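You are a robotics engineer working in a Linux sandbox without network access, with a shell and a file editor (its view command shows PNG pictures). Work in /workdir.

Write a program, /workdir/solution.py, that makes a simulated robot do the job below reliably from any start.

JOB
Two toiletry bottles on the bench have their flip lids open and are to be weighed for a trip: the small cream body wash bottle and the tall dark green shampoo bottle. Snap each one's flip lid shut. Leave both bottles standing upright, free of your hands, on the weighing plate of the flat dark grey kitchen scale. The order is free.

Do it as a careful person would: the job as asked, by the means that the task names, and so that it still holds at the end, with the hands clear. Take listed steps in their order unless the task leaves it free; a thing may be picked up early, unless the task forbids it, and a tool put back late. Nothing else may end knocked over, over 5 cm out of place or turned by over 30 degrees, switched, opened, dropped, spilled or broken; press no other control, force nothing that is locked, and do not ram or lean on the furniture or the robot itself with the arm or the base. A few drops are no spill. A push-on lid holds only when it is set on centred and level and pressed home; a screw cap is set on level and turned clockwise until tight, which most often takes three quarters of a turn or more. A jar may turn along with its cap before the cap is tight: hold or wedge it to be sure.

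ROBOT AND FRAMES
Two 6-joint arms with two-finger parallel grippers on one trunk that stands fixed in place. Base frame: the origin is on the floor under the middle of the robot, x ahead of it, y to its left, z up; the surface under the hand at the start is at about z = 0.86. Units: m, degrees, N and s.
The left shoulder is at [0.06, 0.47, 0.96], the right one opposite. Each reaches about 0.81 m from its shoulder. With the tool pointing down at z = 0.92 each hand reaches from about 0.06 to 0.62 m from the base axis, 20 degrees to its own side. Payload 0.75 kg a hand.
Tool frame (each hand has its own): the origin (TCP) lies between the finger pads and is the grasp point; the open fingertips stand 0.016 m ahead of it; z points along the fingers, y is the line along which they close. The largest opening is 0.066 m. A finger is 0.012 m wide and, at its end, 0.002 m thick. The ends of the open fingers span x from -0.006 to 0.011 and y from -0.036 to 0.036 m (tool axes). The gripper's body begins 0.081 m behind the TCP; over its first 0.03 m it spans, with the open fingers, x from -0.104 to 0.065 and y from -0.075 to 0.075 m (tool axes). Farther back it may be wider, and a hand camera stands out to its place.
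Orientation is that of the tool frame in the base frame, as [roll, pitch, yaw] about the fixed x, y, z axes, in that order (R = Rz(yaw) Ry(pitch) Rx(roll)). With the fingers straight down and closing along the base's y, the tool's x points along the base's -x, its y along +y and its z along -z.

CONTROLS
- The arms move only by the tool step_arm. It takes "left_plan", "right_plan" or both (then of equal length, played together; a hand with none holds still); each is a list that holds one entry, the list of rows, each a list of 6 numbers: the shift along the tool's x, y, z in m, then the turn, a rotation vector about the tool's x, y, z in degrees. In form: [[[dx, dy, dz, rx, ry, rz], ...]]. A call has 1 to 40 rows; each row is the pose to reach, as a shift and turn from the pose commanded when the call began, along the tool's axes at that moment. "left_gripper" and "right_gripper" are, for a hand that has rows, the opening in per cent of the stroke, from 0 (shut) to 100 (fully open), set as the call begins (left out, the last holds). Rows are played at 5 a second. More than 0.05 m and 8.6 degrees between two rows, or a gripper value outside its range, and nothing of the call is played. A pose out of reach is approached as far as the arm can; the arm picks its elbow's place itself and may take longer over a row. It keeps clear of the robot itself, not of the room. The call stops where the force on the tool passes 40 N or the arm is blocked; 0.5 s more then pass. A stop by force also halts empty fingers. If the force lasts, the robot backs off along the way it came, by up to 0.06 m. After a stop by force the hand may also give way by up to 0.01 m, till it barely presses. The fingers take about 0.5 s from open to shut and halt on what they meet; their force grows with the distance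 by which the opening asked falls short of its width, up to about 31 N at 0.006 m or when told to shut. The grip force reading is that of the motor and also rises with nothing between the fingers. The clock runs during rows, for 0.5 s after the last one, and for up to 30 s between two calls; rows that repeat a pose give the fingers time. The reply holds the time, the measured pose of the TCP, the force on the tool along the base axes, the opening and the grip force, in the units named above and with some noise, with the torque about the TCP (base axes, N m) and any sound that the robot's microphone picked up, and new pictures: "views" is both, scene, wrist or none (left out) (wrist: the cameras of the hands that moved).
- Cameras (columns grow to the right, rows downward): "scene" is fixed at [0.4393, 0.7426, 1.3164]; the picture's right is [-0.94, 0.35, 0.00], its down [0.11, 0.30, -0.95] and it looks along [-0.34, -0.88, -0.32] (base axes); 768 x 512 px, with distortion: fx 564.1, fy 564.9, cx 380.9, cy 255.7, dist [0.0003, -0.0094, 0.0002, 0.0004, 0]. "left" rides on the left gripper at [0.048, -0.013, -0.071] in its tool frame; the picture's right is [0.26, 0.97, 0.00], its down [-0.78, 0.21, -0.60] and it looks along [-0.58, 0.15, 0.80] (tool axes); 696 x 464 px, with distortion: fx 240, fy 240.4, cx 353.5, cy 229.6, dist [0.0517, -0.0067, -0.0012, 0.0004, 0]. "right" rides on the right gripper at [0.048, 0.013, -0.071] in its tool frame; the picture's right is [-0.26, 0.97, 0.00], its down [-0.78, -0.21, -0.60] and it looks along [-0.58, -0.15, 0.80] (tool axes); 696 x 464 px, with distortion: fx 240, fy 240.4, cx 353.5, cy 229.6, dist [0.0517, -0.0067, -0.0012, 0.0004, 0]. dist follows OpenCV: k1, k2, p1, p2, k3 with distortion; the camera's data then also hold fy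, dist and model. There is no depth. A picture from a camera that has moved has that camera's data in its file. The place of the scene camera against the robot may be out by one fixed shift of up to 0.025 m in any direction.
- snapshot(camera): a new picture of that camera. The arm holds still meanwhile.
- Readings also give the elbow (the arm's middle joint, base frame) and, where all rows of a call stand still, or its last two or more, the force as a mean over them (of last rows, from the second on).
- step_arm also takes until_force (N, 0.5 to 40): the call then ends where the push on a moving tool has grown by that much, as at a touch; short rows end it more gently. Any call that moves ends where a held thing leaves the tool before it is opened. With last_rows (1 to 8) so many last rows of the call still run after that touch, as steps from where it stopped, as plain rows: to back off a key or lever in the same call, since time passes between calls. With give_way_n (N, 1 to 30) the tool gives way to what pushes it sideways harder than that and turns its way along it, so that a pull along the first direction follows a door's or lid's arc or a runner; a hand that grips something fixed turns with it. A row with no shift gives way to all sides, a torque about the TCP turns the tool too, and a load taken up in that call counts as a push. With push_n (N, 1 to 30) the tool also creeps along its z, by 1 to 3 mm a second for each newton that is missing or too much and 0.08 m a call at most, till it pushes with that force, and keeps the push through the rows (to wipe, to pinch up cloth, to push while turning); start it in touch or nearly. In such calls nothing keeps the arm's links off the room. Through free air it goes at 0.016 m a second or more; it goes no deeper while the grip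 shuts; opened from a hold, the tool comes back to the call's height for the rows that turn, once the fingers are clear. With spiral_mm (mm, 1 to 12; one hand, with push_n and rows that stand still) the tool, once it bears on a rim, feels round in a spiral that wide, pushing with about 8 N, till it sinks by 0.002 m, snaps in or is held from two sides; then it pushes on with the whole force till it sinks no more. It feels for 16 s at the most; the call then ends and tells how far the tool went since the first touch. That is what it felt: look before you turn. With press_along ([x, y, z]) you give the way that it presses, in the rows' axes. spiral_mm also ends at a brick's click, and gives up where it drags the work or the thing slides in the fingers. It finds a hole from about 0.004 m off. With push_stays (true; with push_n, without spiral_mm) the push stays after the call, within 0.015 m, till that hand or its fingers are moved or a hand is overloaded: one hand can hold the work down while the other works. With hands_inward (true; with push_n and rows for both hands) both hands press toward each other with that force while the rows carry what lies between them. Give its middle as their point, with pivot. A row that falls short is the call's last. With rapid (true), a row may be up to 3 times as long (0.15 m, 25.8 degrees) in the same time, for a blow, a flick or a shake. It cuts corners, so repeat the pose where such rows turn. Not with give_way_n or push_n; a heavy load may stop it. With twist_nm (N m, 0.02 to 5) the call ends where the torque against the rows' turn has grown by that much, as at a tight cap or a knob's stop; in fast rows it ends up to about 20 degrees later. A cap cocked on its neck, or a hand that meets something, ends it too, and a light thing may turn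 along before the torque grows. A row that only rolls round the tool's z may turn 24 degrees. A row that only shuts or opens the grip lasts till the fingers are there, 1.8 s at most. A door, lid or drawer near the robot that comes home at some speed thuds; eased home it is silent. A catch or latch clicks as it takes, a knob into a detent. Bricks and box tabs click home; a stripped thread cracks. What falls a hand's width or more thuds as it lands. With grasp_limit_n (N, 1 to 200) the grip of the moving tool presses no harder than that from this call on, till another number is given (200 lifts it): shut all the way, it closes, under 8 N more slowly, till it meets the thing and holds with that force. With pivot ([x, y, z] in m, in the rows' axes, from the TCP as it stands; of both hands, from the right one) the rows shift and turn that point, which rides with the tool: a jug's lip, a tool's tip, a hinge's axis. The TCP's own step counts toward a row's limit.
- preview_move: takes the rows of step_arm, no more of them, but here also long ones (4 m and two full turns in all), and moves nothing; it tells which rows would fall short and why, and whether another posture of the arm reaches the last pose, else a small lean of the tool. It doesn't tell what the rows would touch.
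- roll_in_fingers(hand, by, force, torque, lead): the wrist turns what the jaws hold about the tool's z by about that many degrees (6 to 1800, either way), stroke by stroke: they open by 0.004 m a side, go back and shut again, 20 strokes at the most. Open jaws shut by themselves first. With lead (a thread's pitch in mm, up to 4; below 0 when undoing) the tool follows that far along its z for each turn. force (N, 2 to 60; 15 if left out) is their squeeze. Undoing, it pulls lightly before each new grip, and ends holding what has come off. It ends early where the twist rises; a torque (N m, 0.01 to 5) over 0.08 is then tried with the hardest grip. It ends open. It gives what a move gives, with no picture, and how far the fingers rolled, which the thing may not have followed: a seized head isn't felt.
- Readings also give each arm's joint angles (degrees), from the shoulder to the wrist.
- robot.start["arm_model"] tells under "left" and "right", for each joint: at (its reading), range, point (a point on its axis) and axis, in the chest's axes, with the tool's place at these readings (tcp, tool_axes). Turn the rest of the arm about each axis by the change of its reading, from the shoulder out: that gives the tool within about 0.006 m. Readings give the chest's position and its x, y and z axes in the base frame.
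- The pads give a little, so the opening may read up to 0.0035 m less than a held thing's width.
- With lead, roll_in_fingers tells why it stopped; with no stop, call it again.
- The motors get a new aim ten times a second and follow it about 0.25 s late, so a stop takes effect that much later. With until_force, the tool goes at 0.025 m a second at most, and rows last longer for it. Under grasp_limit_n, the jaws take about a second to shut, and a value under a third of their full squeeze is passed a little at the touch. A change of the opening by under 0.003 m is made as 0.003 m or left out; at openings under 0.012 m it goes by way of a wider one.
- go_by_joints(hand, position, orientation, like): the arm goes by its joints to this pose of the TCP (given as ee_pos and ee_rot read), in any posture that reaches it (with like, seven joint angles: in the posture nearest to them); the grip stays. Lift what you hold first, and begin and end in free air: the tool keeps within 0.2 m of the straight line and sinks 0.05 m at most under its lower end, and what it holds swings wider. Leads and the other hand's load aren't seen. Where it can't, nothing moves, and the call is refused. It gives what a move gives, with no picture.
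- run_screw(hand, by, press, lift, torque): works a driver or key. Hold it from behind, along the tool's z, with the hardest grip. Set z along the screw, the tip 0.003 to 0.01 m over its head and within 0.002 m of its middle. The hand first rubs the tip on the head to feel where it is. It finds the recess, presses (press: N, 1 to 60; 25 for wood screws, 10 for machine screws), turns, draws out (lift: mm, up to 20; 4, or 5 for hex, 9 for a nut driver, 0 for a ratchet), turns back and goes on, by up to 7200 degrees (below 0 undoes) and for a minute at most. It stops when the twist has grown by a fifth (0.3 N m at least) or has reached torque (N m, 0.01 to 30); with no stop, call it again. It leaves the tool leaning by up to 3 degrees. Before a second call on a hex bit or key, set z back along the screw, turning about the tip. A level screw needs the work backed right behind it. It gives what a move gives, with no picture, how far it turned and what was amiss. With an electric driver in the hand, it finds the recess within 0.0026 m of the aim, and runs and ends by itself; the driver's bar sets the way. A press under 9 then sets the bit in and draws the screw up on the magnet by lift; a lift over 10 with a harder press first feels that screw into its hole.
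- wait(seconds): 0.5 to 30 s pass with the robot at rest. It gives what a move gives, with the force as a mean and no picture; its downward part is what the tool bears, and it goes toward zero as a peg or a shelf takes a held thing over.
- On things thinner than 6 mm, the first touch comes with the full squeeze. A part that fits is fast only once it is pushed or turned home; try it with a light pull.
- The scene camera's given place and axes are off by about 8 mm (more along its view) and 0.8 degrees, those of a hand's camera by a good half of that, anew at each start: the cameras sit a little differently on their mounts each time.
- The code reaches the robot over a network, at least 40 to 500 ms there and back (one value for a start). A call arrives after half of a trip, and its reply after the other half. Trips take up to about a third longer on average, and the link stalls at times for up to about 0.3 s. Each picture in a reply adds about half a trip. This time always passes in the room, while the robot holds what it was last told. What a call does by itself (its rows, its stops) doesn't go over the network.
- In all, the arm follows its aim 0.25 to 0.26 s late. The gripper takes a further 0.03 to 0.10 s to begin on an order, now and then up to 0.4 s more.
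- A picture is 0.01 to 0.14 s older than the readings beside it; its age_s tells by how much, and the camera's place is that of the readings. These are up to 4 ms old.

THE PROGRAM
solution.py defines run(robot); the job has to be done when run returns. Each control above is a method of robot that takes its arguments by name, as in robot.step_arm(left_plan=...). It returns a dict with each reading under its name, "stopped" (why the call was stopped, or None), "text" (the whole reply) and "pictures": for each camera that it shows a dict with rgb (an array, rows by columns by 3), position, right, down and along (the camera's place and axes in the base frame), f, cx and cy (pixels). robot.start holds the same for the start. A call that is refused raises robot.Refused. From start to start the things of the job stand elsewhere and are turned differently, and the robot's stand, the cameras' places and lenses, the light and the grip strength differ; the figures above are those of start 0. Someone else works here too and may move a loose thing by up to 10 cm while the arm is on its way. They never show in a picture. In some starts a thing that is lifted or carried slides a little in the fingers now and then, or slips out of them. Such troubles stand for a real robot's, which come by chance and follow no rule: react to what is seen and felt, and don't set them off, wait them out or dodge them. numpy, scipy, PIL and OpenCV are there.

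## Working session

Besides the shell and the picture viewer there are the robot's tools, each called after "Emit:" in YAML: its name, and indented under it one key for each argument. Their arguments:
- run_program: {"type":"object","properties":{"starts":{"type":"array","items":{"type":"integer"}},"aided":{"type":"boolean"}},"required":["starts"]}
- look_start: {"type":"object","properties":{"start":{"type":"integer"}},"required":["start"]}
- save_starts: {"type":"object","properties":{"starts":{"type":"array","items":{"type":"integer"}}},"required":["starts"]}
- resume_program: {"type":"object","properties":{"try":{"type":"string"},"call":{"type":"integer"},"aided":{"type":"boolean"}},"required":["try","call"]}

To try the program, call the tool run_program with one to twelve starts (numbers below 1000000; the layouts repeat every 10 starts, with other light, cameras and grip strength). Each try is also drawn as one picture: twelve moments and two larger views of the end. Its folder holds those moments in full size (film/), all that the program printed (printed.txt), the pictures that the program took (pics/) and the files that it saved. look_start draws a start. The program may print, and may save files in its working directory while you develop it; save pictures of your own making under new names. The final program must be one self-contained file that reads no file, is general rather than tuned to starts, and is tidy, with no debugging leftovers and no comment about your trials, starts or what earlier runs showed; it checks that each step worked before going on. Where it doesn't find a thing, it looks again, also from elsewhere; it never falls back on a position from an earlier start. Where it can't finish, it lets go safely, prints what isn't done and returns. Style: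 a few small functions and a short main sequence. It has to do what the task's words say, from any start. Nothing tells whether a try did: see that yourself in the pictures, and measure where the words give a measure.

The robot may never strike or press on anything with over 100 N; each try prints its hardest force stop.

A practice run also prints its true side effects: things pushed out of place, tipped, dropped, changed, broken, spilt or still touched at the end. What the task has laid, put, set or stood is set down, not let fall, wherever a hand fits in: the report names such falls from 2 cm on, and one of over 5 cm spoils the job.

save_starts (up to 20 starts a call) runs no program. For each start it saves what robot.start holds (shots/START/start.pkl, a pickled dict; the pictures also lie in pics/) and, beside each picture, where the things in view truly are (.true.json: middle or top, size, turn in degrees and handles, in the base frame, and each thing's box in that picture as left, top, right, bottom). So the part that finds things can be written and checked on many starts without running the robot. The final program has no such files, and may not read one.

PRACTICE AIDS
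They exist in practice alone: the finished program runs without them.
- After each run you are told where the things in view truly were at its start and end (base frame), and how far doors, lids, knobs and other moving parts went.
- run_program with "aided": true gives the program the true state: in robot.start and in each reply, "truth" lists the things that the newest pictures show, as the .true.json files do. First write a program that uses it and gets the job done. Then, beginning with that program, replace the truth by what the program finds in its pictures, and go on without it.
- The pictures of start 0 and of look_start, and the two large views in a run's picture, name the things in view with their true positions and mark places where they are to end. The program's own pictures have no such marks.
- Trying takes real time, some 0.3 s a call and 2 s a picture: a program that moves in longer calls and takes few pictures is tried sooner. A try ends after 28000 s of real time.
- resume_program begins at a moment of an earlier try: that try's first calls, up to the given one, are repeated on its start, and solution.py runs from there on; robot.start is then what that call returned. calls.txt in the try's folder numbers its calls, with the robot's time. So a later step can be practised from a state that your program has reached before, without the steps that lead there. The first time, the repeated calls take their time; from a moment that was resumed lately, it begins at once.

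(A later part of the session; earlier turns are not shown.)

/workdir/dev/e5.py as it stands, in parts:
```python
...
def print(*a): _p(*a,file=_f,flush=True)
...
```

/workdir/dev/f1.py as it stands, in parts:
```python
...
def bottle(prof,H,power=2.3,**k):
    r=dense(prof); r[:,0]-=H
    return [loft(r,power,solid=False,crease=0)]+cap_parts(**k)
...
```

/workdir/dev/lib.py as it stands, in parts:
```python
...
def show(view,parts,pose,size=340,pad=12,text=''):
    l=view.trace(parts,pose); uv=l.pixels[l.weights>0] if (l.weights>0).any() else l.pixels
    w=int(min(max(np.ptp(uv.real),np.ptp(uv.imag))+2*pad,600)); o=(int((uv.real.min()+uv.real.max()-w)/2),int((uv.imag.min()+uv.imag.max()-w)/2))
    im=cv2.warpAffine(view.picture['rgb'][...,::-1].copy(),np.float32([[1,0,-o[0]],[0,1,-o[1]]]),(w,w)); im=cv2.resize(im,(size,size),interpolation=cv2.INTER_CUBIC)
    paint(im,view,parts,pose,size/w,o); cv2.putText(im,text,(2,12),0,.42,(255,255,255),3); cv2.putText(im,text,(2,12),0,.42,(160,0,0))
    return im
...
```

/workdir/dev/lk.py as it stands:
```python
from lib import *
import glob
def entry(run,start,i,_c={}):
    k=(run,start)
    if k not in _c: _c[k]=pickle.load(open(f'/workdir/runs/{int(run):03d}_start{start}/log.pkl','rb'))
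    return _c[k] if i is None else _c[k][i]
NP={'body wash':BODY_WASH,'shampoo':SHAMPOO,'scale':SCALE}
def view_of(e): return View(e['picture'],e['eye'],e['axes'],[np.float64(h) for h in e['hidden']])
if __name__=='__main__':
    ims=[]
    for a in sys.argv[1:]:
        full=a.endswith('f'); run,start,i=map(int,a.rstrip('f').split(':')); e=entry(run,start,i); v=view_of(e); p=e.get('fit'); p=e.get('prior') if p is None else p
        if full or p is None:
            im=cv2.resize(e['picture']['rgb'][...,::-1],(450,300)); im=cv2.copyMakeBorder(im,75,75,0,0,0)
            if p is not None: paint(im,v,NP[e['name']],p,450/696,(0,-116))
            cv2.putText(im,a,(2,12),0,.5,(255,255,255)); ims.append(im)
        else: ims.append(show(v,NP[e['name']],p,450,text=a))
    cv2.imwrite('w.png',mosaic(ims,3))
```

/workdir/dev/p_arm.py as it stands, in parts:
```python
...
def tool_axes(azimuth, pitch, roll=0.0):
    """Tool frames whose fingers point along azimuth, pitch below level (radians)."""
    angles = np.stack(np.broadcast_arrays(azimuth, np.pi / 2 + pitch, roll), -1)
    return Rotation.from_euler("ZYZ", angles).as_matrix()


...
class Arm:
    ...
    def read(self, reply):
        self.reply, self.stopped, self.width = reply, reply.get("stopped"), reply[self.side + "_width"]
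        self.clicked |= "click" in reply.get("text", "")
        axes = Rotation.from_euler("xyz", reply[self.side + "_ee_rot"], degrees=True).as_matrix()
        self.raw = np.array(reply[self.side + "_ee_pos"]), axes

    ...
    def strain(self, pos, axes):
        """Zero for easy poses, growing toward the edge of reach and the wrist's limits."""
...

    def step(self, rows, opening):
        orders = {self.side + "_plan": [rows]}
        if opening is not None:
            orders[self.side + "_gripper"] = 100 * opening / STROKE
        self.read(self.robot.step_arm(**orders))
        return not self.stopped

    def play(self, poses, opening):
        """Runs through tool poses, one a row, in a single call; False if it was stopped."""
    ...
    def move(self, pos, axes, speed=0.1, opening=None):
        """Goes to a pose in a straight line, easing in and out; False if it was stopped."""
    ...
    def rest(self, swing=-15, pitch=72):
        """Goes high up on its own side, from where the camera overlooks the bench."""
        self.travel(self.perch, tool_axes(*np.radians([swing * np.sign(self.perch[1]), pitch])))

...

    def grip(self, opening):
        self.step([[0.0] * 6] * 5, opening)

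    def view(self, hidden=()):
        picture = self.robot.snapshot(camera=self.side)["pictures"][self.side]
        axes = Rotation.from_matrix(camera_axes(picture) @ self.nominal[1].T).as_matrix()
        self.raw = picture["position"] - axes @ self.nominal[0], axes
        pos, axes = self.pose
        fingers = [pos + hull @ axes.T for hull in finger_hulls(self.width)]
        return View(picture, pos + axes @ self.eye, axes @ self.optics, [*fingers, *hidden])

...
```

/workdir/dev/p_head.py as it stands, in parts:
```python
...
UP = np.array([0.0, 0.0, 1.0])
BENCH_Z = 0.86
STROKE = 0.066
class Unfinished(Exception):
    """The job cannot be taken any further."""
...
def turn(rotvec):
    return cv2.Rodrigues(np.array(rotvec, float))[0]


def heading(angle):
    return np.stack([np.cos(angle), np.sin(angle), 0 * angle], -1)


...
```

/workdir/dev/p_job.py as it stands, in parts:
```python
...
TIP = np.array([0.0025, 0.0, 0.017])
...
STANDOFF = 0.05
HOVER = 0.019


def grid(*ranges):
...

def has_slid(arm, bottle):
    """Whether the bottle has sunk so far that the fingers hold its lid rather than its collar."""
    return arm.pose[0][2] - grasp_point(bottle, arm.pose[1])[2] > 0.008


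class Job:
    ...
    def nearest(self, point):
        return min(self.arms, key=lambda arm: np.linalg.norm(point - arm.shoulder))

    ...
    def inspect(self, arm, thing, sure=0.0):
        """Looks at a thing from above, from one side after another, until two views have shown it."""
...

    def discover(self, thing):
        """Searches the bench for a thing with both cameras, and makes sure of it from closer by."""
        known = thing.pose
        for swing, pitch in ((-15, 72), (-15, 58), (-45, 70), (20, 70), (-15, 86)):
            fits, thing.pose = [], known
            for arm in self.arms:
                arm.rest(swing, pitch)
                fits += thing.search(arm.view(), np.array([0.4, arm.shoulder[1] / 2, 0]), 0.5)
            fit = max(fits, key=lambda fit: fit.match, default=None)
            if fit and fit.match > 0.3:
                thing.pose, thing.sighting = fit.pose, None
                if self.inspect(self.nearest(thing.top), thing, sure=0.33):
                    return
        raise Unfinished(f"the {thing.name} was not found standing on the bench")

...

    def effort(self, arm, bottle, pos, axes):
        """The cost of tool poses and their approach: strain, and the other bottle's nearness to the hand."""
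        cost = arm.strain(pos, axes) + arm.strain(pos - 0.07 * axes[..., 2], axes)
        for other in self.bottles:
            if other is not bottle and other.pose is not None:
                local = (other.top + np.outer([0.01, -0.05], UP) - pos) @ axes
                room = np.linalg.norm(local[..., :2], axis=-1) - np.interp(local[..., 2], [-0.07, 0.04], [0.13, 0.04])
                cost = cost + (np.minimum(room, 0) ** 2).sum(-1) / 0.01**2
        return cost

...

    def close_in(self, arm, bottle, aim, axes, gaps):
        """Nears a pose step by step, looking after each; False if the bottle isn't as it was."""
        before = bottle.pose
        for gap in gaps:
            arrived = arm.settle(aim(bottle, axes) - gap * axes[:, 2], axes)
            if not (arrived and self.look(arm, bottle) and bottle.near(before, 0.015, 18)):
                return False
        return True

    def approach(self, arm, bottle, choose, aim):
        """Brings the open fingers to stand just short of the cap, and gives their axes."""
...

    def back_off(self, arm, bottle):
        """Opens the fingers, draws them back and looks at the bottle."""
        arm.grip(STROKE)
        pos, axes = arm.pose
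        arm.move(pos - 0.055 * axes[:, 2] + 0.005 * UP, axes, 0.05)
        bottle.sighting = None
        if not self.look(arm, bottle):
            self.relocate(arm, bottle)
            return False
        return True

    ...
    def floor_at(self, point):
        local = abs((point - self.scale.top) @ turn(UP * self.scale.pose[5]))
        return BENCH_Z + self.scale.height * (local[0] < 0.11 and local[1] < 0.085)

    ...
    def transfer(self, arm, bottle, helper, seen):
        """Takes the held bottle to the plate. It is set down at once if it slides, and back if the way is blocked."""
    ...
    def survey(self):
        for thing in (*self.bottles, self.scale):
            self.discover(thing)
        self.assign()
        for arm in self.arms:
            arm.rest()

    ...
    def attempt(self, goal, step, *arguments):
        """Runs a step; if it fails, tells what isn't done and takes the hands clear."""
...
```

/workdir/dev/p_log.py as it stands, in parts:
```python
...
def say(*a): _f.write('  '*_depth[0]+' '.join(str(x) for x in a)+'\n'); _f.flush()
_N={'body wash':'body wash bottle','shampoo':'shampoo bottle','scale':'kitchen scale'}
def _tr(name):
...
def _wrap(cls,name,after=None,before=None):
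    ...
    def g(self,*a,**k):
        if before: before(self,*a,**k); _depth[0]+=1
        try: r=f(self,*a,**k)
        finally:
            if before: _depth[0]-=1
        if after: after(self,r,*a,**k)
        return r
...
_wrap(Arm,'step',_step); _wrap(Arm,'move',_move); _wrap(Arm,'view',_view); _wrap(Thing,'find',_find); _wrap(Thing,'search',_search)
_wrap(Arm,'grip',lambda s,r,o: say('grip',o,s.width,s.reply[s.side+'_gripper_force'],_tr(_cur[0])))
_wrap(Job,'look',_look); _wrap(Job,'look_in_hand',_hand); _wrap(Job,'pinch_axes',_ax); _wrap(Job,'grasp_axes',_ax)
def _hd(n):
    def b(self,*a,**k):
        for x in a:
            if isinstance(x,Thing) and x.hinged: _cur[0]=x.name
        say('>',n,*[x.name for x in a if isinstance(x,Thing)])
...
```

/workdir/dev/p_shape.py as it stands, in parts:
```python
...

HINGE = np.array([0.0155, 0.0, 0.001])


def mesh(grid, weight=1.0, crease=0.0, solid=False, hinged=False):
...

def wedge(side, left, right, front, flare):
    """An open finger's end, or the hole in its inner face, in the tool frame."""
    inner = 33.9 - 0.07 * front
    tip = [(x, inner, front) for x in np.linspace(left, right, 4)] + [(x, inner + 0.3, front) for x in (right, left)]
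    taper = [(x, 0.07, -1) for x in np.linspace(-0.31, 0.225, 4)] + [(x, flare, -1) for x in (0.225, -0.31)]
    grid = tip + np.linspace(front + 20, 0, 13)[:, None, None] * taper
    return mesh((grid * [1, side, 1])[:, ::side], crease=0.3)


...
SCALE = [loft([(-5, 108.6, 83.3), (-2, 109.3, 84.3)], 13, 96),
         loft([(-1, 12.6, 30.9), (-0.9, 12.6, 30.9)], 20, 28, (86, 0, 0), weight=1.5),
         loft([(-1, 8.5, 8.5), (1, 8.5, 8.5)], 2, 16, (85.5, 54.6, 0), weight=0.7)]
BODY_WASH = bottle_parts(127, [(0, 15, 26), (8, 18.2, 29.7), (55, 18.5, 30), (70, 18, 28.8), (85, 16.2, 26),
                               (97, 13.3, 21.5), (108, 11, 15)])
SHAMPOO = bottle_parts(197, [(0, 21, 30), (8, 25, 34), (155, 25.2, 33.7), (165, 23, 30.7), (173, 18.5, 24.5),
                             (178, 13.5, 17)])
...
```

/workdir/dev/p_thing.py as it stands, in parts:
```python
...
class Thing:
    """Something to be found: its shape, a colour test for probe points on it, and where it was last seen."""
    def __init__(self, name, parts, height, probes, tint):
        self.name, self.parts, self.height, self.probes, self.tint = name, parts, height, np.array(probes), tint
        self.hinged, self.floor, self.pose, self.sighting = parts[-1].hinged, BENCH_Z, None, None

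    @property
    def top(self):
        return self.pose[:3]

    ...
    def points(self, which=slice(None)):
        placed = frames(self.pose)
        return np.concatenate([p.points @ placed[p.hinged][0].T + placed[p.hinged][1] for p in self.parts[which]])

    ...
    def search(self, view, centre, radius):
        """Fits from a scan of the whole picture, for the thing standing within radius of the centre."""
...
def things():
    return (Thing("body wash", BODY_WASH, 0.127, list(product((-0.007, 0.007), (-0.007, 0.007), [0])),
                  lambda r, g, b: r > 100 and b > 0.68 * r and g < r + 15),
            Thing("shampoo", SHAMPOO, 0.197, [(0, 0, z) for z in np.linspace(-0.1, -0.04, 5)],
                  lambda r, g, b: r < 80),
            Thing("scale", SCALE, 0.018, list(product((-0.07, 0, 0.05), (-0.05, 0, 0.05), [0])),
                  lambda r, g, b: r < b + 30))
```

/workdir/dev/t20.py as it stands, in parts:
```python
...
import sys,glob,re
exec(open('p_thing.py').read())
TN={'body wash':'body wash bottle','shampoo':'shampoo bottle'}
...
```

Emit:
run_program:
  starts: [100,101,102,103,104,105,106,107,108,109]

```text
start 100: the program ran to its end; ended at 361 s after 202 calls; force stops 0; side effects: none; picture: runs/015_start100/film.png
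truly, at the start (base frame, m): body wash bottle flip lid middle [0.314, 0.333, 1.002], turned to 110.0 degrees (shut 0.0, open 150.0); body wash bottle middle [0.32, 0.31, 0.923], turned 15.0 degrees; kitchen scale pan top [0.35, 0.072, 0.878], turned 180.0 degrees; shampoo bottle flip lid middle [0.334, -0.097, 1.072], turned to 110.0 degrees (shut 0.0, open 150.0); shampoo bottle middle [0.327, -0.074, 0.958], turned -162.0 degrees; kitchen scale tare button middle [0.295, 0.176, 0.879], slid to -0.0 (shut 0.0, open 0.002); clothespin jaw middle [0.475, -0.368, 0.869], turned to -0.0 degrees (shut 0.0, open 14.0); kitchen scale middle [0.35, 0.09, 0.869], turned 180.0 degrees; clothespin middle [0.483, -0.371, 0.869], turned -89.0 degrees; clothespin jaw middle [0.503, -0.372, 0.869], turned to -0.0 degrees (shut 0.0, open 14.0); clothespin middle [0.511, -0.375, 0.869], turned -88.0 degrees; clothespin jaw middle [0.531, -0.367, 0.869], turned to -0.0 degrees (shut 0.0, open 14.0); clothespin jaw middle [0.475, -0.277, 0.869], turned to -0.0 degrees (shut 0.0, open 14.0); clothespin middle [0.539, -0.37, 0.869], turned -87.0 degrees; clothespin middle [0.483, -0.28, 0.869], turned -86.0 degrees; peg tray middle [0.53, -0.325, 0.872], turned -90.0 degrees
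truly, at the end (base frame, m): body wash bottle flip lid middle [0.384, 0.104, 1.009], turned to -0.0 degrees (shut 0.0, open 150.0); body wash bottle middle [0.384, 0.104, 0.941], turned 22.0 degrees; kitchen scale pan top [0.35, 0.072, 0.878], turned 180.0 degrees; shampoo bottle flip lid middle [0.32, 0.048, 1.079], turned to -0.0 degrees (shut 0.0, open 150.0); shampoo bottle middle [0.321, 0.047, 0.976], turned -172.0 degrees; kitchen scale tare button middle [0.295, 0.176, 0.879], slid to -0.0 (shut 0.0, open 0.002)
truly, parts that move: body wash bottle flip lid turns from 0 (shut) to 150 (open) degrees: 110 at the start, 0 to 110 on the way, -0 at the end; shampoo bottle flip lid turns from 0 (shut) to 150 (open) degrees: 110 at the start, 0 to 110 on the way, -0 at the end; kitchen scale tare button slides from 0 (shut) to 2 (open) mm: -0 at the start, -0 to -0 on the way, -0 at the end; clothespin jaw turns from 0 (shut) to 14 (open) degrees: -0 at the start, -0 to -0 on the way, -0 at the end; clothespin jaw turns from 0 (shut) to 14 (open) degrees: -0 at the start, -0 to -0 on the way, -0 at the end; clothespin jaw turns from 0 (shut) to 14 (open) degrees: -0 at the start, -0 to -0 on the way, -0 at the end; clothespin jaw turns from 0 (shut) to 14 (open) degrees: -0 at the start, -0 to -0 on the way, -0 at the end; clothespin jaw turns from 0 (shut) to 14 (open) degrees: -0 at the start, -0 to -0 on the way, -0 at the end

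start 101: the program ran to its end; ended at 375 s after 210 calls; force stops 0; side effects: none; picture: runs/015_start101/film.png
truly, at the start (base frame, m): body wash bottle flip lid middle [0.353, 0.393, 1.002], turned to 110.0 degrees (shut 0.0, open 150.0); body wash bottle middle [0.331, 0.402, 0.923], turned -111.0 degrees; kitchen scale pan top [0.4, 0.122, 0.878], turned 180.0 degrees; shampoo bottle flip lid middle [0.341, -0.058, 1.072], turned to 110.0 degrees (shut 0.0, open 150.0); shampoo bottle middle [0.365, -0.058, 0.958], turned 89.0 degrees; kitchen scale tare button middle [0.345, 0.226, 0.879], slid to -0.0 (shut 0.0, open 0.002); kitchen scale middle [0.4, 0.14, 0.869], turned 180.0 degrees; clothespin middle [0.533, -0.321, 0.869], turned -89.0 degrees; clothespin jaw middle [0.553, -0.322, 0.869], turned to -0.0 degrees (shut 0.0, open 14.0); clothespin middle [0.561, -0.325, 0.869], turned -88.0 degrees; clothespin jaw middle [0.581, -0.317, 0.869], turned to -0.0 degrees (shut 0.0, open 14.0); clothespin middle [0.589, -0.32, 0.869], turned -87.0 degrees; clothespin middle [0.533, -0.23, 0.869], turned -86.0 degrees; clothespin jaw middle [0.609, -0.32, 0.869], turned to -0.0 degrees (shut 0.0, open 14.0); peg tray middle [0.58, -0.275, 0.872], turned -90.0 degrees
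truly, at the end (base frame, m): body wash bottle flip lid middle [0.427, 0.153, 1.009], turned to 0.0 degrees (shut 0.0, open 150.0); body wash bottle middle [0.428, 0.152, 0.941], turned -108.0 degrees; kitchen scale pan top [0.4, 0.122, 0.878], turned 180.0 degrees; shampoo bottle flip lid middle [0.37, 0.093, 1.079], turned to 0.0 degrees (shut 0.0, open 150.0); shampoo bottle middle [0.369, 0.093, 0.976], turned 119.0 degrees; kitchen scale tare button middle [0.345, 0.226, 0.879], slid to -0.0 (shut 0.0, open 0.002); kitchen scale middle [0.4, 0.14, 0.869], turned 180.0 degrees
truly, parts that move: body wash bottle flip lid turns from 0 (shut) to 150 (open) degrees: 110 at the start, -0 to 110 on the way, 0 at the end; shampoo bottle flip lid turns from 0 (shut) to 150 (open) degrees: 110 at the start, -0 to 110 on the way, 0 at the end; kitchen scale tare button slides from 0 (shut) to 2 (open) mm: -0 at the start, -0 to -0 on the way, -0 at the end; clothespin jaw turns from 0 (shut) to 14 (open) degrees: -0 at the start, -0 to -0 on the way, -0 at the end; clothespin jaw turns from 0 (shut) to 14 (open) degrees: -0 at the start, -0 to -0 on the way, -0 at the end; clothespin jaw turns from 0 (shut) to 14 (open) degrees: -0 at the start, -0 to -0 on the way, -0 at the end; clothespin jaw turns from 0 (shut) to 14 (open) degrees: -0 at the start, -0 to -0 on the way, -0 at the end; clothespin jaw turns from 0 (shut) to 14 (open) degrees: -0 at the start, -0 to -0 on the way, -0 at the end

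start 102: the program ran to its end; ended at 375 s after 185 calls; force stops 0; side effects: none; picture: runs/015_start102/film.png
truly, at the start (base frame, m): body wash bottle flip lid middle [0.403, 0.31, 1.002], turned to 110.0 degrees (shut 0.0, open 150.0); body wash bottle middle [0.379, 0.313, 0.923], turned -97.0 degrees; kitchen scale pan top [0.4, 0.072, 0.878], turned 180.0 degrees; shampoo bottle flip lid middle [0.354, -0.094, 1.072], turned to 110.0 degrees (shut 0.0, open 150.0); shampoo bottle middle [0.338, -0.076, 0.958], turned -138.0 degrees; kitchen scale tare button middle [0.345, 0.176, 0.879], slid to -0.0 (shut 0.0, open 0.002); clothespin middle [0.533, -0.371, 0.869], turned -89.0 degrees; clothespin jaw middle [0.553, -0.372, 0.869], turned to -0.0 degrees (shut 0.0, open 14.0); kitchen scale middle [0.4, 0.09, 0.869], turned 180.0 degrees; clothespin middle [0.561, -0.375, 0.869], turned -88.0 degrees; clothespin jaw middle [0.581, -0.367, 0.869], turned to -0.0 degrees (shut 0.0, open 14.0); clothespin middle [0.533, -0.28, 0.869], turned -86.0 degrees; clothespin middle [0.589, -0.37, 0.869], turned -87.0 degrees; peg tray middle [0.58, -0.325, 0.872], turned -90.0 degrees; clothespin jaw middle [0.553, -0.272, 0.869], turned to -0.0 degrees (shut 0.0, open 14.0); clothespin jaw middle [0.609, -0.37, 0.869], turned to -0.0 degrees (shut 0.0, open 14.0)
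truly, at the end (base frame, m): body wash bottle flip lid middle [0.428, 0.098, 1.009], turned to -0.0 degrees (shut 0.0, open 150.0); body wash bottle middle [0.428, 0.098, 0.941], turned -117.0 degrees; kitchen scale pan top [0.4, 0.072, 0.878], turned 180.0 degrees; shampoo bottle flip lid middle [0.374, 0.055, 1.079], turned to -0.0 degrees (shut 0.0, open 150.0); shampoo bottle middle [0.374, 0.055, 0.976], turned -174.0 degrees; kitchen scale tare button middle [0.345, 0.176, 0.879], slid to -0.0 (shut 0.0, open 0.002)
truly, parts that move: body wash bottle flip lid turns from 0 (shut) to 150 (open) degrees: 110 at the start, -0 to 110 on the way, -0 at the end; shampoo bottle flip lid turns from 0 (shut) to 150 (open) degrees: 110 at the start, 0 to 110 on the way, -0 at the end; kitchen scale tare button slides from 0 (shut) to 2 (open) mm: -0 at the start, -0 to -0 on the way, -0 at the end; clothespin jaw turns from 0 (shut) to 14 (open) degrees: -0 at the start, -0 to -0 on the way, -0 at the end; clothespin jaw turns from 0 (shut) to 14 (open) degrees: -0 at the start, -0 to -0 on the way, -0 at the end; clothespin jaw turns from 0 (shut) to 14 (open) degrees: -0 at the start, -0 to -0 on the way, -0 at the end; clothespin jaw turns from 0 (shut) to 14 (open) degrees: -0 at the start, -0 to -0 on the way, -0 at the end; middle bench drawer slides from 0 (shut) to 360 (open) mm: 0 at the start, 0 to 0 on the way, 0 at the end

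start 103: the program ran to its end; ended at 318 s after 174 calls; force stops 0; side effects: none; picture: runs/015_start103/film.png
truly, at the start (base frame, m): body wash bottle flip lid middle [0.389, 0.384, 1.002], turned to 110.0 degrees (shut 0.0, open 150.0); body wash bottle middle [0.413, 0.382, 0.923], turned 85.0 degrees; kitchen scale pan top [0.4, 0.172, 0.878], turned 180.0 degrees; shampoo bottle flip lid middle [0.386, -0.117, 1.072], turned to 110.0 degrees (shut 0.0, open 150.0); shampoo bottle middle [0.408, -0.108, 0.958], turned 112.0 degrees; kitchen scale tare button middle [0.345, 0.276, 0.879], slid to -0.0 (shut 0.0, open 0.002); kitchen scale middle [0.4, 0.19, 0.869], turned 180.0 degrees; clothespin jaw middle [0.525, -0.268, 0.869], turned to -0.0 degrees (shut 0.0, open 14.0); clothespin middle [0.533, -0.271, 0.869], turned -89.0 degrees; clothespin jaw middle [0.553, -0.272, 0.869], turned to -0.0 degrees (shut 0.0, open 14.0); clothespin middle [0.561, -0.275, 0.869], turned -88.0 degrees
truly, at the end (base frame, m): body wash bottle flip lid middle [0.434, 0.2, 1.009], turned to 0.0 degrees (shut 0.0, open 150.0); body wash bottle middle [0.434, 0.2, 0.941], turned 60.0 degrees; kitchen scale pan top [0.4, 0.172, 0.878], turned 180.0 degrees; shampoo bottle flip lid middle [0.369, 0.143, 1.079], turned to 0.0 degrees (shut 0.0, open 150.0); shampoo bottle middle [0.369, 0.142, 0.976], turned 144.0 degrees; kitchen scale tare button middle [0.345, 0.276, 0.879], slid to -0.0 (shut 0.0, open 0.002); kitchen scale middle [0.4, 0.19, 0.869], turned 180.0 degrees
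truly, parts that move: body wash bottle flip lid turns from 0 (shut) to 150 (open) degrees: 110 at the start, 0 to 110 on the way, 0 at the end; shampoo bottle flip lid turns from 0 (shut) to 150 (open) degrees: 110 at the start, 0 to 110 on the way, 0 at the end; kitchen scale tare button slides from 0 (shut) to 2 (open) mm: -0 at the start, -0 to -0 on the way, -0 at the end; clothespin jaw turns from 0 (shut) to 14 (open) degrees: -0 at the start, -0 to -0 on the way, -0 at the end; clothespin jaw turns from 0 (shut) to 14 (open) degrees: -0 at the start, -0 to -0 on the way, -0 at the end; clothespin jaw turns from 0 (shut) to 14 (open) degrees: -0 at the start, -0 to -0 on the way, -0 at the end; clothespin jaw turns from 0 (shut) to 14 (open) degrees: -0 at the start, -0 to -0 on the way, -0 at the end; clothespin jaw turns from 0 (shut) to 14 (open) degrees: -0 at the start, -0 to -0 on the way, -0 at the end

start 104: the program ran to its end; ended at 408 s after 194 calls; force stops 0; side effects: none; picture: runs/015_start104/film.png
truly, at the start (base frame, m): body wash bottle flip lid middle [0.322, 0.362, 1.002], turned to 110.0 degrees (shut 0.0, open 150.0); body wash bottle middle [0.315, 0.339, 0.923], turned -17.0 degrees; kitchen scale pan top [0.35, 0.022, 0.878], turned 180.0 degrees; shampoo bottle flip lid middle [0.355, -0.142, 1.072], turned to 110.0 degrees (shut 0.0, open 150.0); shampoo bottle middle [0.359, -0.166, 0.958], turned 10.0 degrees; kitchen scale tare button middle [0.295, 0.126, 0.879], slid to -0.0 (shut 0.0, open 0.002); clothespin jaw middle [0.475, -0.418, 0.869], turned to -0.0 degrees (shut 0.0, open 14.0); clothespin middle [0.483, -0.421, 0.869], turned -89.0 degrees; clothespin jaw middle [0.503, -0.422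, 0.869], turned to -0.0 degrees (shut 0.0, open 14.0); clothespin middle [0.511, -0.425, 0.869], turned -88.0 degrees; clothespin jaw middle [0.475, -0.327, 0.869], turned to -0.0 degrees (shut 0.0, open 14.0); clothespin middle [0.483, -0.33, 0.869], turned -86.0 degrees; clothespin jaw middle [0.531, -0.417, 0.869], turned to -0.0 degrees (shut 0.0, open 14.0); clothespin middle [0.539, -0.42, 0.869], turned -87.0 degrees; clothespin jaw middle [0.503, -0.322, 0.869], turned to -0.0 degrees (shut 0.0, open 14.0); peg tray middle [0.53, -0.375, 0.872], turned -90.0 degrees
truly, at the end (base frame, m): body wash bottle flip lid middle [0.323, 0.05, 1.009], turned to -0.0 degrees (shut 0.0, open 150.0); body wash bottle middle [0.323, 0.051, 0.941], turned -3.0 degrees; kitchen scale pan top [0.35, 0.022, 0.878], turned -180.0 degrees; shampoo bottle flip lid middle [0.376, -0.013, 1.079], turned to -0.0 degrees (shut 0.0, open 150.0); shampoo bottle middle [0.376, -0.012, 0.976], turned -6.0 degrees; kitchen scale tare button middle [0.295, 0.126, 0.879], slid to -0.0 (shut 0.0, open 0.002)
truly, parts that move: body wash bottle flip lid turns from 0 (shut) to 150 (open) degrees: 110 at the start, -0 to 110 on the way, -0 at the end; shampoo bottle flip lid turns from 0 (shut) to 150 (open) degrees: 110 at the start, 0 to 110 on the way, -0 at the end; kitchen scale tare button slides from 0 (shut) to 2 (open) mm: -0 at the start, -0 to -0 on the way, -0 at the end; clothespin jaw turns from 0 (shut) to 14 (open) degrees: -0 at the start, -0 to -0 on the way, -0 at the end; clothespin jaw turns from 0 (shut) to 14 (open) degrees: -0 at the start, -0 to -0 on the way, -0 at the end; clothespin jaw turns from 0 (shut) to 14 (open) degrees: -0 at the start, -0 to -0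 on the way, -0 at the end; clothespin jaw turns from 0 (shut) to 14 (open) degrees: -0 at the start, -0 to -0 on the way, -0 at the end; clothespin jaw turns from 0 (shut) to 14 (open) degrees: -0 at the start, -0 to -0 on the way, -0 at the end

start 105: the program ran to its end; ended at 382 s after 214 calls; force stops 0; side effects: none; picture: runs/015_start105/film.png
truly, at the start (base frame, m): body wash bottle flip lid middle [0.471, 0.261, 1.002], turned to 110.0 degrees (shut 0.0, open 150.0); body wash bottle middle [0.447, 0.256, 0.923], turned -79.0 degrees; kitchen scale pan top [0.4, 0.072, 0.878], turned 180.0 degrees; shampoo bottle flip lid middle [0.299, -0.214, 1.072], turned to 110.0 degrees (shut 0.0, open 150.0); shampoo bottle middle [0.321, -0.204, 0.958], turned 115.0 degrees; kitchen scale tare button middle [0.345, 0.176, 0.879], slid to -0.0 (shut 0.0, open 0.002); kitchen scale middle [0.4, 0.09, 0.869], turned 180.0 degrees; clothespin jaw middle [0.525, -0.368, 0.869], turned to -0.0 degrees (shut 0.0, open 14.0); clothespin middle [0.533, -0.371, 0.869], turned -89.0 degrees; clothespin jaw middle [0.553, -0.372, 0.869], turned to -0.0 degrees (shut 0.0, open 14.0); clothespin middle [0.561, -0.375, 0.869], turned -88.0 degrees; clothespin jaw middle [0.525, -0.277, 0.869], turned to -0.0 degrees (shut 0.0, open 14.0); clothespin jaw middle [0.581, -0.367, 0.869], turned to -0.0 degrees (shut 0.0, open 14.0); clothespin middle [0.533, -0.28, 0.869], turned -86.0 degrees; clothespin middle [0.589, -0.37, 0.869], turned -87.0 degrees; peg tray middle [0.58, -0.325, 0.872], turned -90.0 degrees
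truly, at the end (base frame, m): body wash bottle flip lid middle [0.428, 0.099, 1.009], turned to -0.0 degrees (shut 0.0, open 150.0); body wash bottle middle [0.428, 0.099, 0.941], turned -112.0 degrees; kitchen scale pan top [0.4, 0.072, 0.878], turned 180.0 degrees; shampoo bottle flip lid middle [0.371, 0.046, 1.079], turned to -0.0 degrees (shut 0.0, open 150.0); shampoo bottle middle [0.37, 0.046, 0.976], turned 132.0 degrees; kitchen scale tare button middle [0.345, 0.176, 0.879], slid to -0.0 (shut 0.0, open 0.002)
truly, parts that move: body wash bottle flip lid turns from 0 (shut) to 150 (open) degrees: 110 at the start, -0 to 110 on the way, -0 at the end; shampoo bottle flip lid turns from 0 (shut) to 150 (open) degrees: 110 at the start, -0 to 110 on the way, -0 at the end; kitchen scale tare button slides from 0 (shut) to 2 (open) mm: -0 at the start, -0 to -0 on the way, -0 at the end; clothespin jaw turns from 0 (shut) to 14 (open) degrees: -0 at the start, -0 to -0 on the way, -0 at the end; clothespin jaw turns from 0 (shut) to 14 (open) degrees: -0 at the start, -0 to -0 on the way, -0 at the end; clothespin jaw turns from 0 (shut) to 14 (open) degrees: -0 at the start, -0 to -0 on the way, -0 at the end; clothespin jaw turns from 0 (shut) to 14 (open) degrees: -0 at the start, -0 to -0 on the way, -0 at the end; clothespin jaw turns from 0 (shut) to 14 (open) degrees: -0 at the start, -0 to -0 on the way, -0 at the end

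start 106: the program ran to its end; ended at 359 s after 191 calls; force stops 1, the hardest at 40 N; side effects: none; picture: runs/015_start106/film.png
truly, at the start (base frame, m): body wash bottle flip lid middle [0.524, 0.271, 1.002], turned to 110.0 degrees (shut 0.0, open 150.0); body wash bottle middle [0.527, 0.295, 0.923], turned 173.0 degrees; kitchen scale pan top [0.55, 0.022, 0.878], turned 180.0 degrees; shampoo bottle flip lid middle [0.608, -0.28, 1.072], turned to 110.0 degrees (shut 0.0, open 150.0); shampoo bottle middle [0.595, -0.3, 0.958], turned -33.0 degrees
truly, at the end (base frame, m): body wash bottle flip lid middle [0.522, 0.051, 1.009], turned to -0.0 degrees (shut 0.0, open 150.0); body wash bottle middle [0.522, 0.05, 0.941], turned -154.0 degrees; kitchen scale pan top [0.55, 0.022, 0.878], turned 180.0 degrees; shampoo bottle flip lid middle [0.582, 0.0, 1.079], turned to -0.0 degrees (shut 0.0, open 150.0); shampoo bottle middle [0.582, 0.0, 0.976], turned -25.0 degrees
truly, parts that move: body wash bottle flip lid turns from 0 (shut) to 150 (open) degrees: 110 at the start, 0 to 110 on the way, -0 at the end; shampoo bottle flip lid turns from 0 (shut) to 150 (open) degrees: 110 at the start, -0 to 110 on the way, -0 at the end; kitchen scale tare button slides from 0 (shut) to 2 (open) mm: -0 at the start, -0 to -0 on the way, -0 at the end; middle bench drawer slides from 0 (shut) to 360 (open) mm: 0 at the start, 0 to 0 on the way, 0 at the end; clothespin jaw turns from 0 (shut) to 14 (open) degrees: -0 at the start, -0 to -0 on the way, -0 at the end; clothespin jaw turns from 0 (shut) to 14 (open) degrees: -0 at the start, -0 to -0 on the way, -0 at the end; clothespin jaw turns from 0 (shut) to 14 (open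) degrees: -0 at the start, -0 to -0 on the way, -0 at the end; clothespin jaw turns from 0 (shut) to 14 (open) degrees: -0 at the start, -0 to -0 on the way, -0 at the end

start 107: the program ran to its end; ended at 323 s after 174 calls; force stops 0; side effects: none; picture: runs/015_start107/film.png
truly, at the start (base frame, m): body wash bottle flip lid middle [0.454, 0.334, 1.002], turned to 110.0 degrees (shut 0.0, open 150.0); body wash bottle middle [0.443, 0.312, 0.923], turned -26.0 degrees; kitchen scale pan top [0.45, 0.072, 0.878], turned 180.0 degrees; shampoo bottle flip lid middle [0.474, -0.036, 1.072], turned to 110.0 degrees (shut 0.0, open 150.0); shampoo bottle middle [0.473, -0.06, 0.958], turned -2.0 degrees; kitchen scale tare button middle [0.395, 0.176, 0.879], slid to -0.0 (shut 0.0, open 0.002); kitchen scale middle [0.45, 0.09, 0.869], turned 180.0 degrees; clothespin jaw middle [0.575, -0.368, 0.869], turned to -0.0 degrees (shut 0.0, open 14.0); clothespin middle [0.583, -0.371, 0.869], turned -89.0 degrees; clothespin jaw middle [0.603, -0.372, 0.869], turned to -0.0 degrees (shut 0.0, open 14.0); clothespin middle [0.611, -0.375, 0.869], turned -88.0 degrees; clothespin jaw middle [0.575, -0.277, 0.869], turned to -0.0 degrees (shut 0.0, open 14.0); clothespin middle [0.583, -0.28, 0.869], turned -86.0 degrees
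truly, at the end (base frame, m): body wash bottle flip lid middle [0.481, 0.095, 1.009], turned to 0.0 degrees (shut 0.0, open 150.0); body wash bottle middle [0.481, 0.096, 0.941], turned 9.0 degrees; kitchen scale pan top [0.45, 0.072, 0.878], turned 180.0 degrees; shampoo bottle flip lid middle [0.417, 0.041, 1.079], turned to 0.0 degrees (shut 0.0, open 150.0); shampoo bottle middle [0.417, 0.042, 0.976], turned -11.0 degrees; kitchen scale tare button middle [0.395, 0.176, 0.879], slid to -0.0 (shut 0.0, open 0.002)
truly, parts that move: body wash bottle flip lid turns from 0 (shut) to 150 (open) degrees: 110 at the start, 0 to 110 on the way, 0 at the end; shampoo bottle flip lid turns from 0 (shut) to 150 (open) degrees: 110 at the start, 0 to 110 on the way, 0 at the end; kitchen scale tare button slides from 0 (shut) to 2 (open) mm: -0 at the start, -0 to -0 on the way, -0 at the end; clothespin jaw turns from 0 (shut) to 14 (open) degrees: -0 at the start, -0 to -0 on the way, -0 at the end; clothespin jaw turns from 0 (shut) to 14 (open) degrees: -0 at the start, -0 to -0 on the way, -0 at the end; clothespin jaw turns from 0 (shut) to 14 (open) degrees: -0 at the start, -0 to -0 on the way, -0 at the end; middle bench drawer slides from 0 (shut) to 360 (open) mm: 0 at the start, 0 to 0 on the way, 0 at the end; clothespin jaw turns from 0 (shut) to 14 (open) degrees: -0 at the start, -0 to -0 on the way, -0 at the end

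start 108: the program ran to its end; ended at 328 s after 186 calls; force stops 0; side effects: none; picture: runs/015_start108/film.png
truly, at the start (base frame, m): body wash bottle flip lid middle [0.459, 0.1, 1.002], turned to 110.0 degrees (shut 0.0, open 150.0); body wash bottle middle [0.469, 0.122, 0.923], turned 154.0 degrees; kitchen scale pan top [0.5, -0.128, 0.878], turned 180.0 degrees; shampoo bottle flip lid middle [0.464, -0.315, 1.072], turned to 110.0 degrees (shut 0.0, open 150.0); shampoo bottle middle [0.467, -0.291, 0.958], turned 174.0 degrees; kitchen scale tare button middle [0.445, -0.024, 0.879], slid to -0.0 (shut 0.0, open 0.002); kitchen scale middle [0.5, -0.11, 0.869], turned 180.0 degrees
truly, at the end (base frame, m): body wash bottle flip lid middle [0.471, -0.101, 1.009], turned to -0.0 degrees (shut 0.0, open 150.0); body wash bottle middle [0.471, -0.102, 0.941], turned -165.0 degrees; kitchen scale pan top [0.5, -0.128, 0.878], turned 180.0 degrees; shampoo bottle flip lid middle [0.526, -0.157, 1.079], turned to 0.0 degrees (shut 0.0, open 150.0); shampoo bottle middle [0.526, -0.158, 0.976], turned 161.0 degrees
truly, parts that move: body wash bottle flip lid turns from 0 (shut) to 150 (open) degrees: 110 at the start, -0 to 110 on the way, -0 at the end; shampoo bottle flip lid turns from 0 (shut) to 150 (open) degrees: 110 at the start, -0 to 110 on the way, 0 at the end; kitchen scale tare button slides from 0 (shut) to 2 (open) mm: -0 at the start, -0 to -0 on the way, -0 at the end; middle bench drawer slides from 0 (shut) to 360 (open) mm: 0 at the start, 0 to 0 on the way, 0 at the end; clothespin jaw turns from 0 (shut) to 14 (open) degrees: -0 at the start, -0 to -0 on the way, -0 at the end; clothespin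 jaw turns from 0 (shut) to 14 (open) degrees: -0 at the start, -0 to -0 on the way, -0 at the end; clothespin jaw turns from 0 (shut) to 14 (open) degrees: -0 at the start, -0 to -0 on the way, -0 at the end; clothespin jaw turns from 0 (shut) to 14 (open) degrees: -0 at the start, -0 to -0 on the way, -0 at the end

start 109: the program ran to its end; ended at 389 s after 199 calls; force stops 0; side effects: none; picture: runs/015_start109/film.png
truly, at the start (base frame, m): body wash bottle flip lid middle [0.501, 0.257, 1.002], turned to 110.0 degrees (shut 0.0, open 150.0); body wash bottle middle [0.522, 0.269, 0.923], turned 121.0 degrees; kitchen scale pan top [0.5, 0.072, 0.878], turned 180.0 degrees; shampoo bottle flip lid middle [0.512, -0.226, 1.072], turned to 110.0 degrees (shut 0.0, open 150.0); shampoo bottle middle [0.512, -0.202, 0.958], turned -180.0 degrees; kitchen scale tare button middle [0.445, 0.176, 0.879], slid to -0.0 (shut 0.0, open 0.002); kitchen scale middle [0.5, 0.09, 0.869], turned 180.0 degrees; clothespin jaw middle [0.625, -0.368, 0.869], turned to -0.0 degrees (shut 0.0, open 14.0)
truly, at the end (base frame, m): body wash bottle flip lid middle [0.534, 0.102, 1.009], turned to 0.0 degrees (shut 0.0, open 150.0); body wash bottle middle [0.534, 0.102, 0.941], turned 88.0 degrees; kitchen scale pan top [0.5, 0.072, 0.878], turned 180.0 degrees; shampoo bottle flip lid middle [0.476, 0.046, 1.079], turned to -0.0 degrees (shut 0.0, open 150.0); shampoo bottle middle [0.476, 0.045, 0.976], turned 179.0 degrees; kitchen scale tare button middle [0.445, 0.176, 0.879], slid to -0.0 (shut 0.0, open 0.002)
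truly, parts that move: body wash bottle flip lid turns from 0 (shut) to 150 (open) degrees: 110 at the start, -0 to 110 on the way, 0 at the end; shampoo bottle flip lid turns from 0 (shut) to 150 (open) degrees: 110 at the start, 0 to 110 on the way, -0 at the end; kitchen scale tare button slides from 0 (shut) to 2 (open) mm: -0 at the start, -0 to -0 on the way, -0 at the end; clothespin jaw turns from 0 (shut) to 14 (open) degrees: -0 at the start, -0 to -0 on the way, -0 at the end; middle bench drawer slides from 0 (shut) to 360 (open) mm: 0 at the start, 0 to 0 on the way, 0 at the end; clothespin jaw turns from 0 (shut) to 14 (open) degrees: -0 at the start, -0 to -0 on the way, -0 at the end; clothespin jaw turns from 0 (shut) to 14 (open) degrees: -0 at the start, -0 to -0 on the way, -0 at the end; clothespin jaw turns from 0 (shut) to 14 (open) degrees: -0 at the start, -0 to -0 on the way, -0 at the end
```

```bash
cd /workdir/dev && cp ../solution.py final_v1.py
```

```text
(no output)
```

View /workdir/runs/015_start106/film.png

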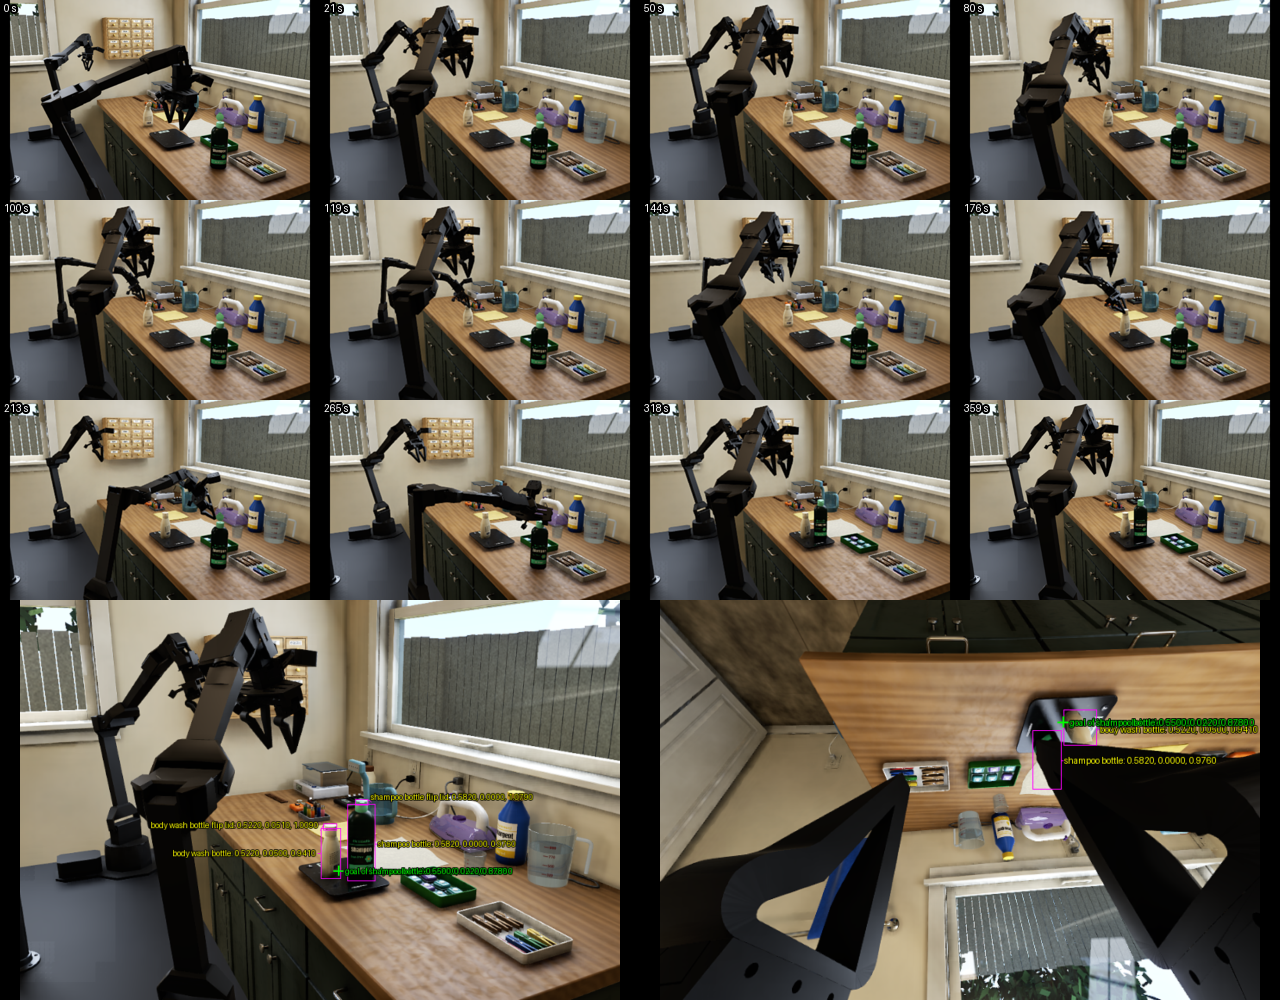

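```bash
cd /workdir/dev && python - <<'E'
def sub(f,a,b):
    s=open(f).read(); assert s.count(a)==1,(f,a,s.count(a))
    open(f,'w').write(s.replace(a,b))
sub('p_shape.py','''def wedge(''','''def laid_down(part):
    """The part as it is when its bottle lies on its broad side, with the cap toward x."""
    turned = {key: value @ LAY.T for key, value in vars(part).items() if np.ndim(value) == 2}
    return SimpleNamespace(**{**vars(part), **turned, "hinged": False})


def wedge(''')
sub('p_shape.py','''HINGE = np.array([0.0155, 0.0, 0.001])
''','''HINGE = np.array([0.0155, 0.0, 0.001])
LAY = turn([0, np.pi / 2, 0])
''')
sub('p_thing.py','''self.floor, self.pose, self.sighting = parts[-1].hinged, BENCH_Z, None, None
''','''self.floor, self.pose, self.sighting = parts[-1].hinged, BENCH_Z, None, None
        if self.hinged:
            lying = [laid_down(part) for part in parts[:3]]
            self.fallen = Thing("fallen " + name, lying, lying[0].points[:, 2].max(), self.probes @ LAY.T, tint)
''')
sub('p_arm.py','''    def step(self, rows, opening):
        orders = {self.side + "_plan": [rows]}
''','''    def step(self, rows, opening, **orders):
        orders[self.side + "_plan"] = [rows]
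''')
sub('p_arm.py','''    def grip(self, opening):
        self.step([[0.0] * 6] * 5, opening)''','''    def grip(self, opening, force=200):
        self.step([[0.0] * 6] * 5, opening, grasp_limit_n=force)''')
s=open('p_job.py').read()
i,j=s.index('    def discover('),s.index('    def effort(')
s=s[:i]+'''    def discover(self, *guises):
        """Searches the bench for a thing with both cameras, makes sure of it from closer by and gives its guise."""
        for swing, pitch in ((-15, 72), (-15, 58), (-45, 70), (20, 70), (-15, 86)):
            fits = []
            for arm in self.arms:
                arm.rest(swing, pitch)
                view, centre = arm.view(), np.array([0.4, arm.shoulder[1] / 2, 0])
                fits += [(fit.match, fit.pose, thing) for thing in guises for fit in thing.search(view, centre, 0.5)]
            match, pose, thing = max(fits, key=lambda fit: fit[0], default=(0, None, None))
            if match > 0.3:
                known, thing.pose, thing.sighting = thing.pose, pose, None
                if self.inspect(self.nearest(thing.top), thing, sure=0.33):
                    return thing
                thing.pose = known
        raise Unfinished(f"the {guises[0].name} was not found")

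    def relocate(self, arm, thing):
        """Finds a thing again, near its last place or anywhere; a bottle that has fallen over is stood up."""
        for _ in range(4):
            if self.inspect(arm, thing, sure=0.3 * thing.hinged):
                return
            if self.discover(thing, *[thing.fallen] if thing.hinged else []) is thing:
                return
            self.stand_up(self.nearest(thing.fallen.top), thing)
        raise Unfinished(f"the {thing.name} could not be stood up")

'''+s[j:]
open('p_job.py','w').write(s)
sub('p_job.py','''    def close_in(''','''    def lever_axes(self, arm, fallen):
        """A grasp across a lying bottle's cap, from which the hand can turn up with it."""
        outward = np.sign(np.cos(fallen.pose[5] - arm.azimuth(fallen.top)))
        lean, azimuth = np.radians(np.arange(0, 41, 5)), fallen.pose[5] + np.pi * (outward < 0)
        first, last = (tool_axes(azimuth, np.pi / 2 + outward * angle) for angle in (lean, lean - LEVER))
        raised = fallen.top + 0.15 * (UP - heading(fallen.pose[5]))
        return first[np.argmin(self.effort(arm, fallen, fallen.top, first) + arm.strain(raised, last) - lean)]

    def close_in(''')
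sub('p_job.py','''def has_slid(''','''def lever_point(fallen, axes):
    return fallen.top - 0.006 * heading(fallen.pose[5]) + 0.007 * axes[:, 2] - axes @ TIP


def has_slid(''')
sub('p_job.py','''HOVER = 0.019
''','''HOVER = 0.019
LEVER = np.radians(55)
''')
sub('p_job.py','''    def back_off(self, arm, bottle):
        """Opens the fingers, draws them back and looks at the bottle."""
        arm.grip(STROKE)
        pos, axes = arm.pose
        arm.move(pos - 0.055 * axes[:, 2] + 0.005 * UP, axes, 0.05)
''','''    def stand_up(self, arm, bottle):
        """Raises a fallen bottle over its heel by a light grip on its cap, which swivels in the fingers at first."""
        fallen, bottle.pose = bottle.fallen, None
        axes = self.approach(arm, fallen, self.lever_axes, lever_point)
        if self.close_in(arm, fallen, lever_point, axes, (0.022, 0)):
            arm.grip(0, 6)
        along = heading(fallen.pose[5])
        heel, pivot = fallen.top - bottle.height * along - fallen.height * UP, np.cross(along, UP)
        cap = fallen.top - 0.006 * along
        if arm.holding:
            angles = np.linspace(0, np.pi / 2, 36)[1:]
            turns = [turn(pivot * max(angle + LEVER - np.pi / 2, 0)) for angle in angles]
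            arm.play([(heel + turn(pivot * angle) @ (cap - heel) + rot @ (arm.pose[0] - cap), rot @ arm.pose[1])
                      for angle, rot in zip(angles, turns)], None)
        arm.let_go()
        bottle.floor = self.floor_at(heel - fallen.height * along)
        bottle.pose = np.r_[heel[:2] - fallen.height * along[:2], bottle.floor + bottle.height, 0, 0, fallen.pose[5], 0]

    def back_off(self, arm, bottle):
        """Lets go and looks at the bottle; False if it had to be searched for."""
        arm.let_go()
''')
sub('p_arm.py','''    def view(self''','''    def let_go(self):
        self.grip(STROKE)
        pos, axes = self.pose
        self.move(pos - 0.055 * axes[:, 2] + 0.005 * UP, axes, 0.05)

    def view(self''')
sub('p_log.py',"'scale':'kitchen scale'}","'scale':'kitchen scale','fallen body wash':'body wash bottle','fallen shampoo':'shampoo bottle'}")
sub('p_log.py',"lambda s,r,o: say('grip'","lambda s,r,o,*a: say('grip'")
sub('p_log.py',"_wrap(Job,'grasp_axes',_ax)","_wrap(Job,'grasp_axes',_ax); _wrap(Job,'lever_axes',_ax)")
sub('lk.py',"NP={'body wash':BODY_WASH,'shampoo':SHAMPOO,'scale':SCALE}","NP={t.name:t.parts for t in (*things(),things()[0].fallen,things()[1].fallen)}")
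E
cat > p_tip.py <<'E'
# dev only: tips one bottle over at its first transfer, then runs that bottle alone
def run(robot):
    rng=np.random.default_rng(int(robot.start['pictures']['left']['rgb'].sum()))
    which=int(rng.random()<.4); direction=rng.uniform(0,2*np.pi); transfer=Job.transfer; done=[]
    def tip(self,arm,bottle,helper,seen):
        if done: return transfer(self,arm,bottle,helper,seen)
        done.append(1); foot=bottle.foot; pos,axes=arm.pose; rot=turn(np.cross(UP,heading(direction))*np.radians(32))
        print('TIP',bottle.name,round(np.degrees(direction)))
        arm.move(pos+.02*UP,axes,.05); arm.move(foot+.017*UP+rot@(pos-foot),rot@axes,.05); arm.grip(STROKE)
    Job.transfer=tip
    job=Job(robot); job.survey(); job.attempt('test',job.finish,job.bottles[which])
E
./build.sh p_tip p_log
cat > t21.py <<'E'
from lk import *
ims=[]
for i in (24,25,27,28,31,40):
    e=entry(14,72,i); v=view_of(e); b=things()[0]; t=time.time()
    if e['side']!='left': continue
    fs=b.fallen.search(v,np.array([.4,.23,0]),.5); f=max(fs,key=lambda f:f.match); g=max(b.search(v,np.array([.4,.23,0]),.5),key=lambda f:f.match,default=None)
    print(i,round(f.match,2),round(f.whole,2),f.pose.round(3),'| upright',g and round(g.match,2),round(time.time()-t))
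    ims.append(show(v,b.fallen.parts,f.pose,300,text=str(i)))
cv2.imwrite('w.png',mosaic(ims,3))
E
python t21.py
```

```text
997 /workdir/solution.py
24 0.21 0.24 [ 0.568  0.323  0.901  0.008 -0.022  3.201  1.92 ] | upright 0.28 5
25 0.5 0.36 [ 0.222  0.215  0.885 -0.044  0.042  3.497  1.92 ] | upright 0.27 5
27 0.39 0.22 [ 0.225  0.217  0.884 -0.034  0.024  3.505  1.92 ] | upright 0.19 6
28 0.46 0.29 [ 0.224  0.216  0.885 -0.041  0.037  3.5    1.92 ] | upright 0.22 6
31 0.44 0.28 [ 0.224  0.216  0.884 -0.046  0.034  3.499  1.92 ] | upright 0.22 6
40 0.4 0.27 [ 0.225  0.215  0.882 -0.086 -0.008  3.499  1.92 ] | upright 0.2 5
```

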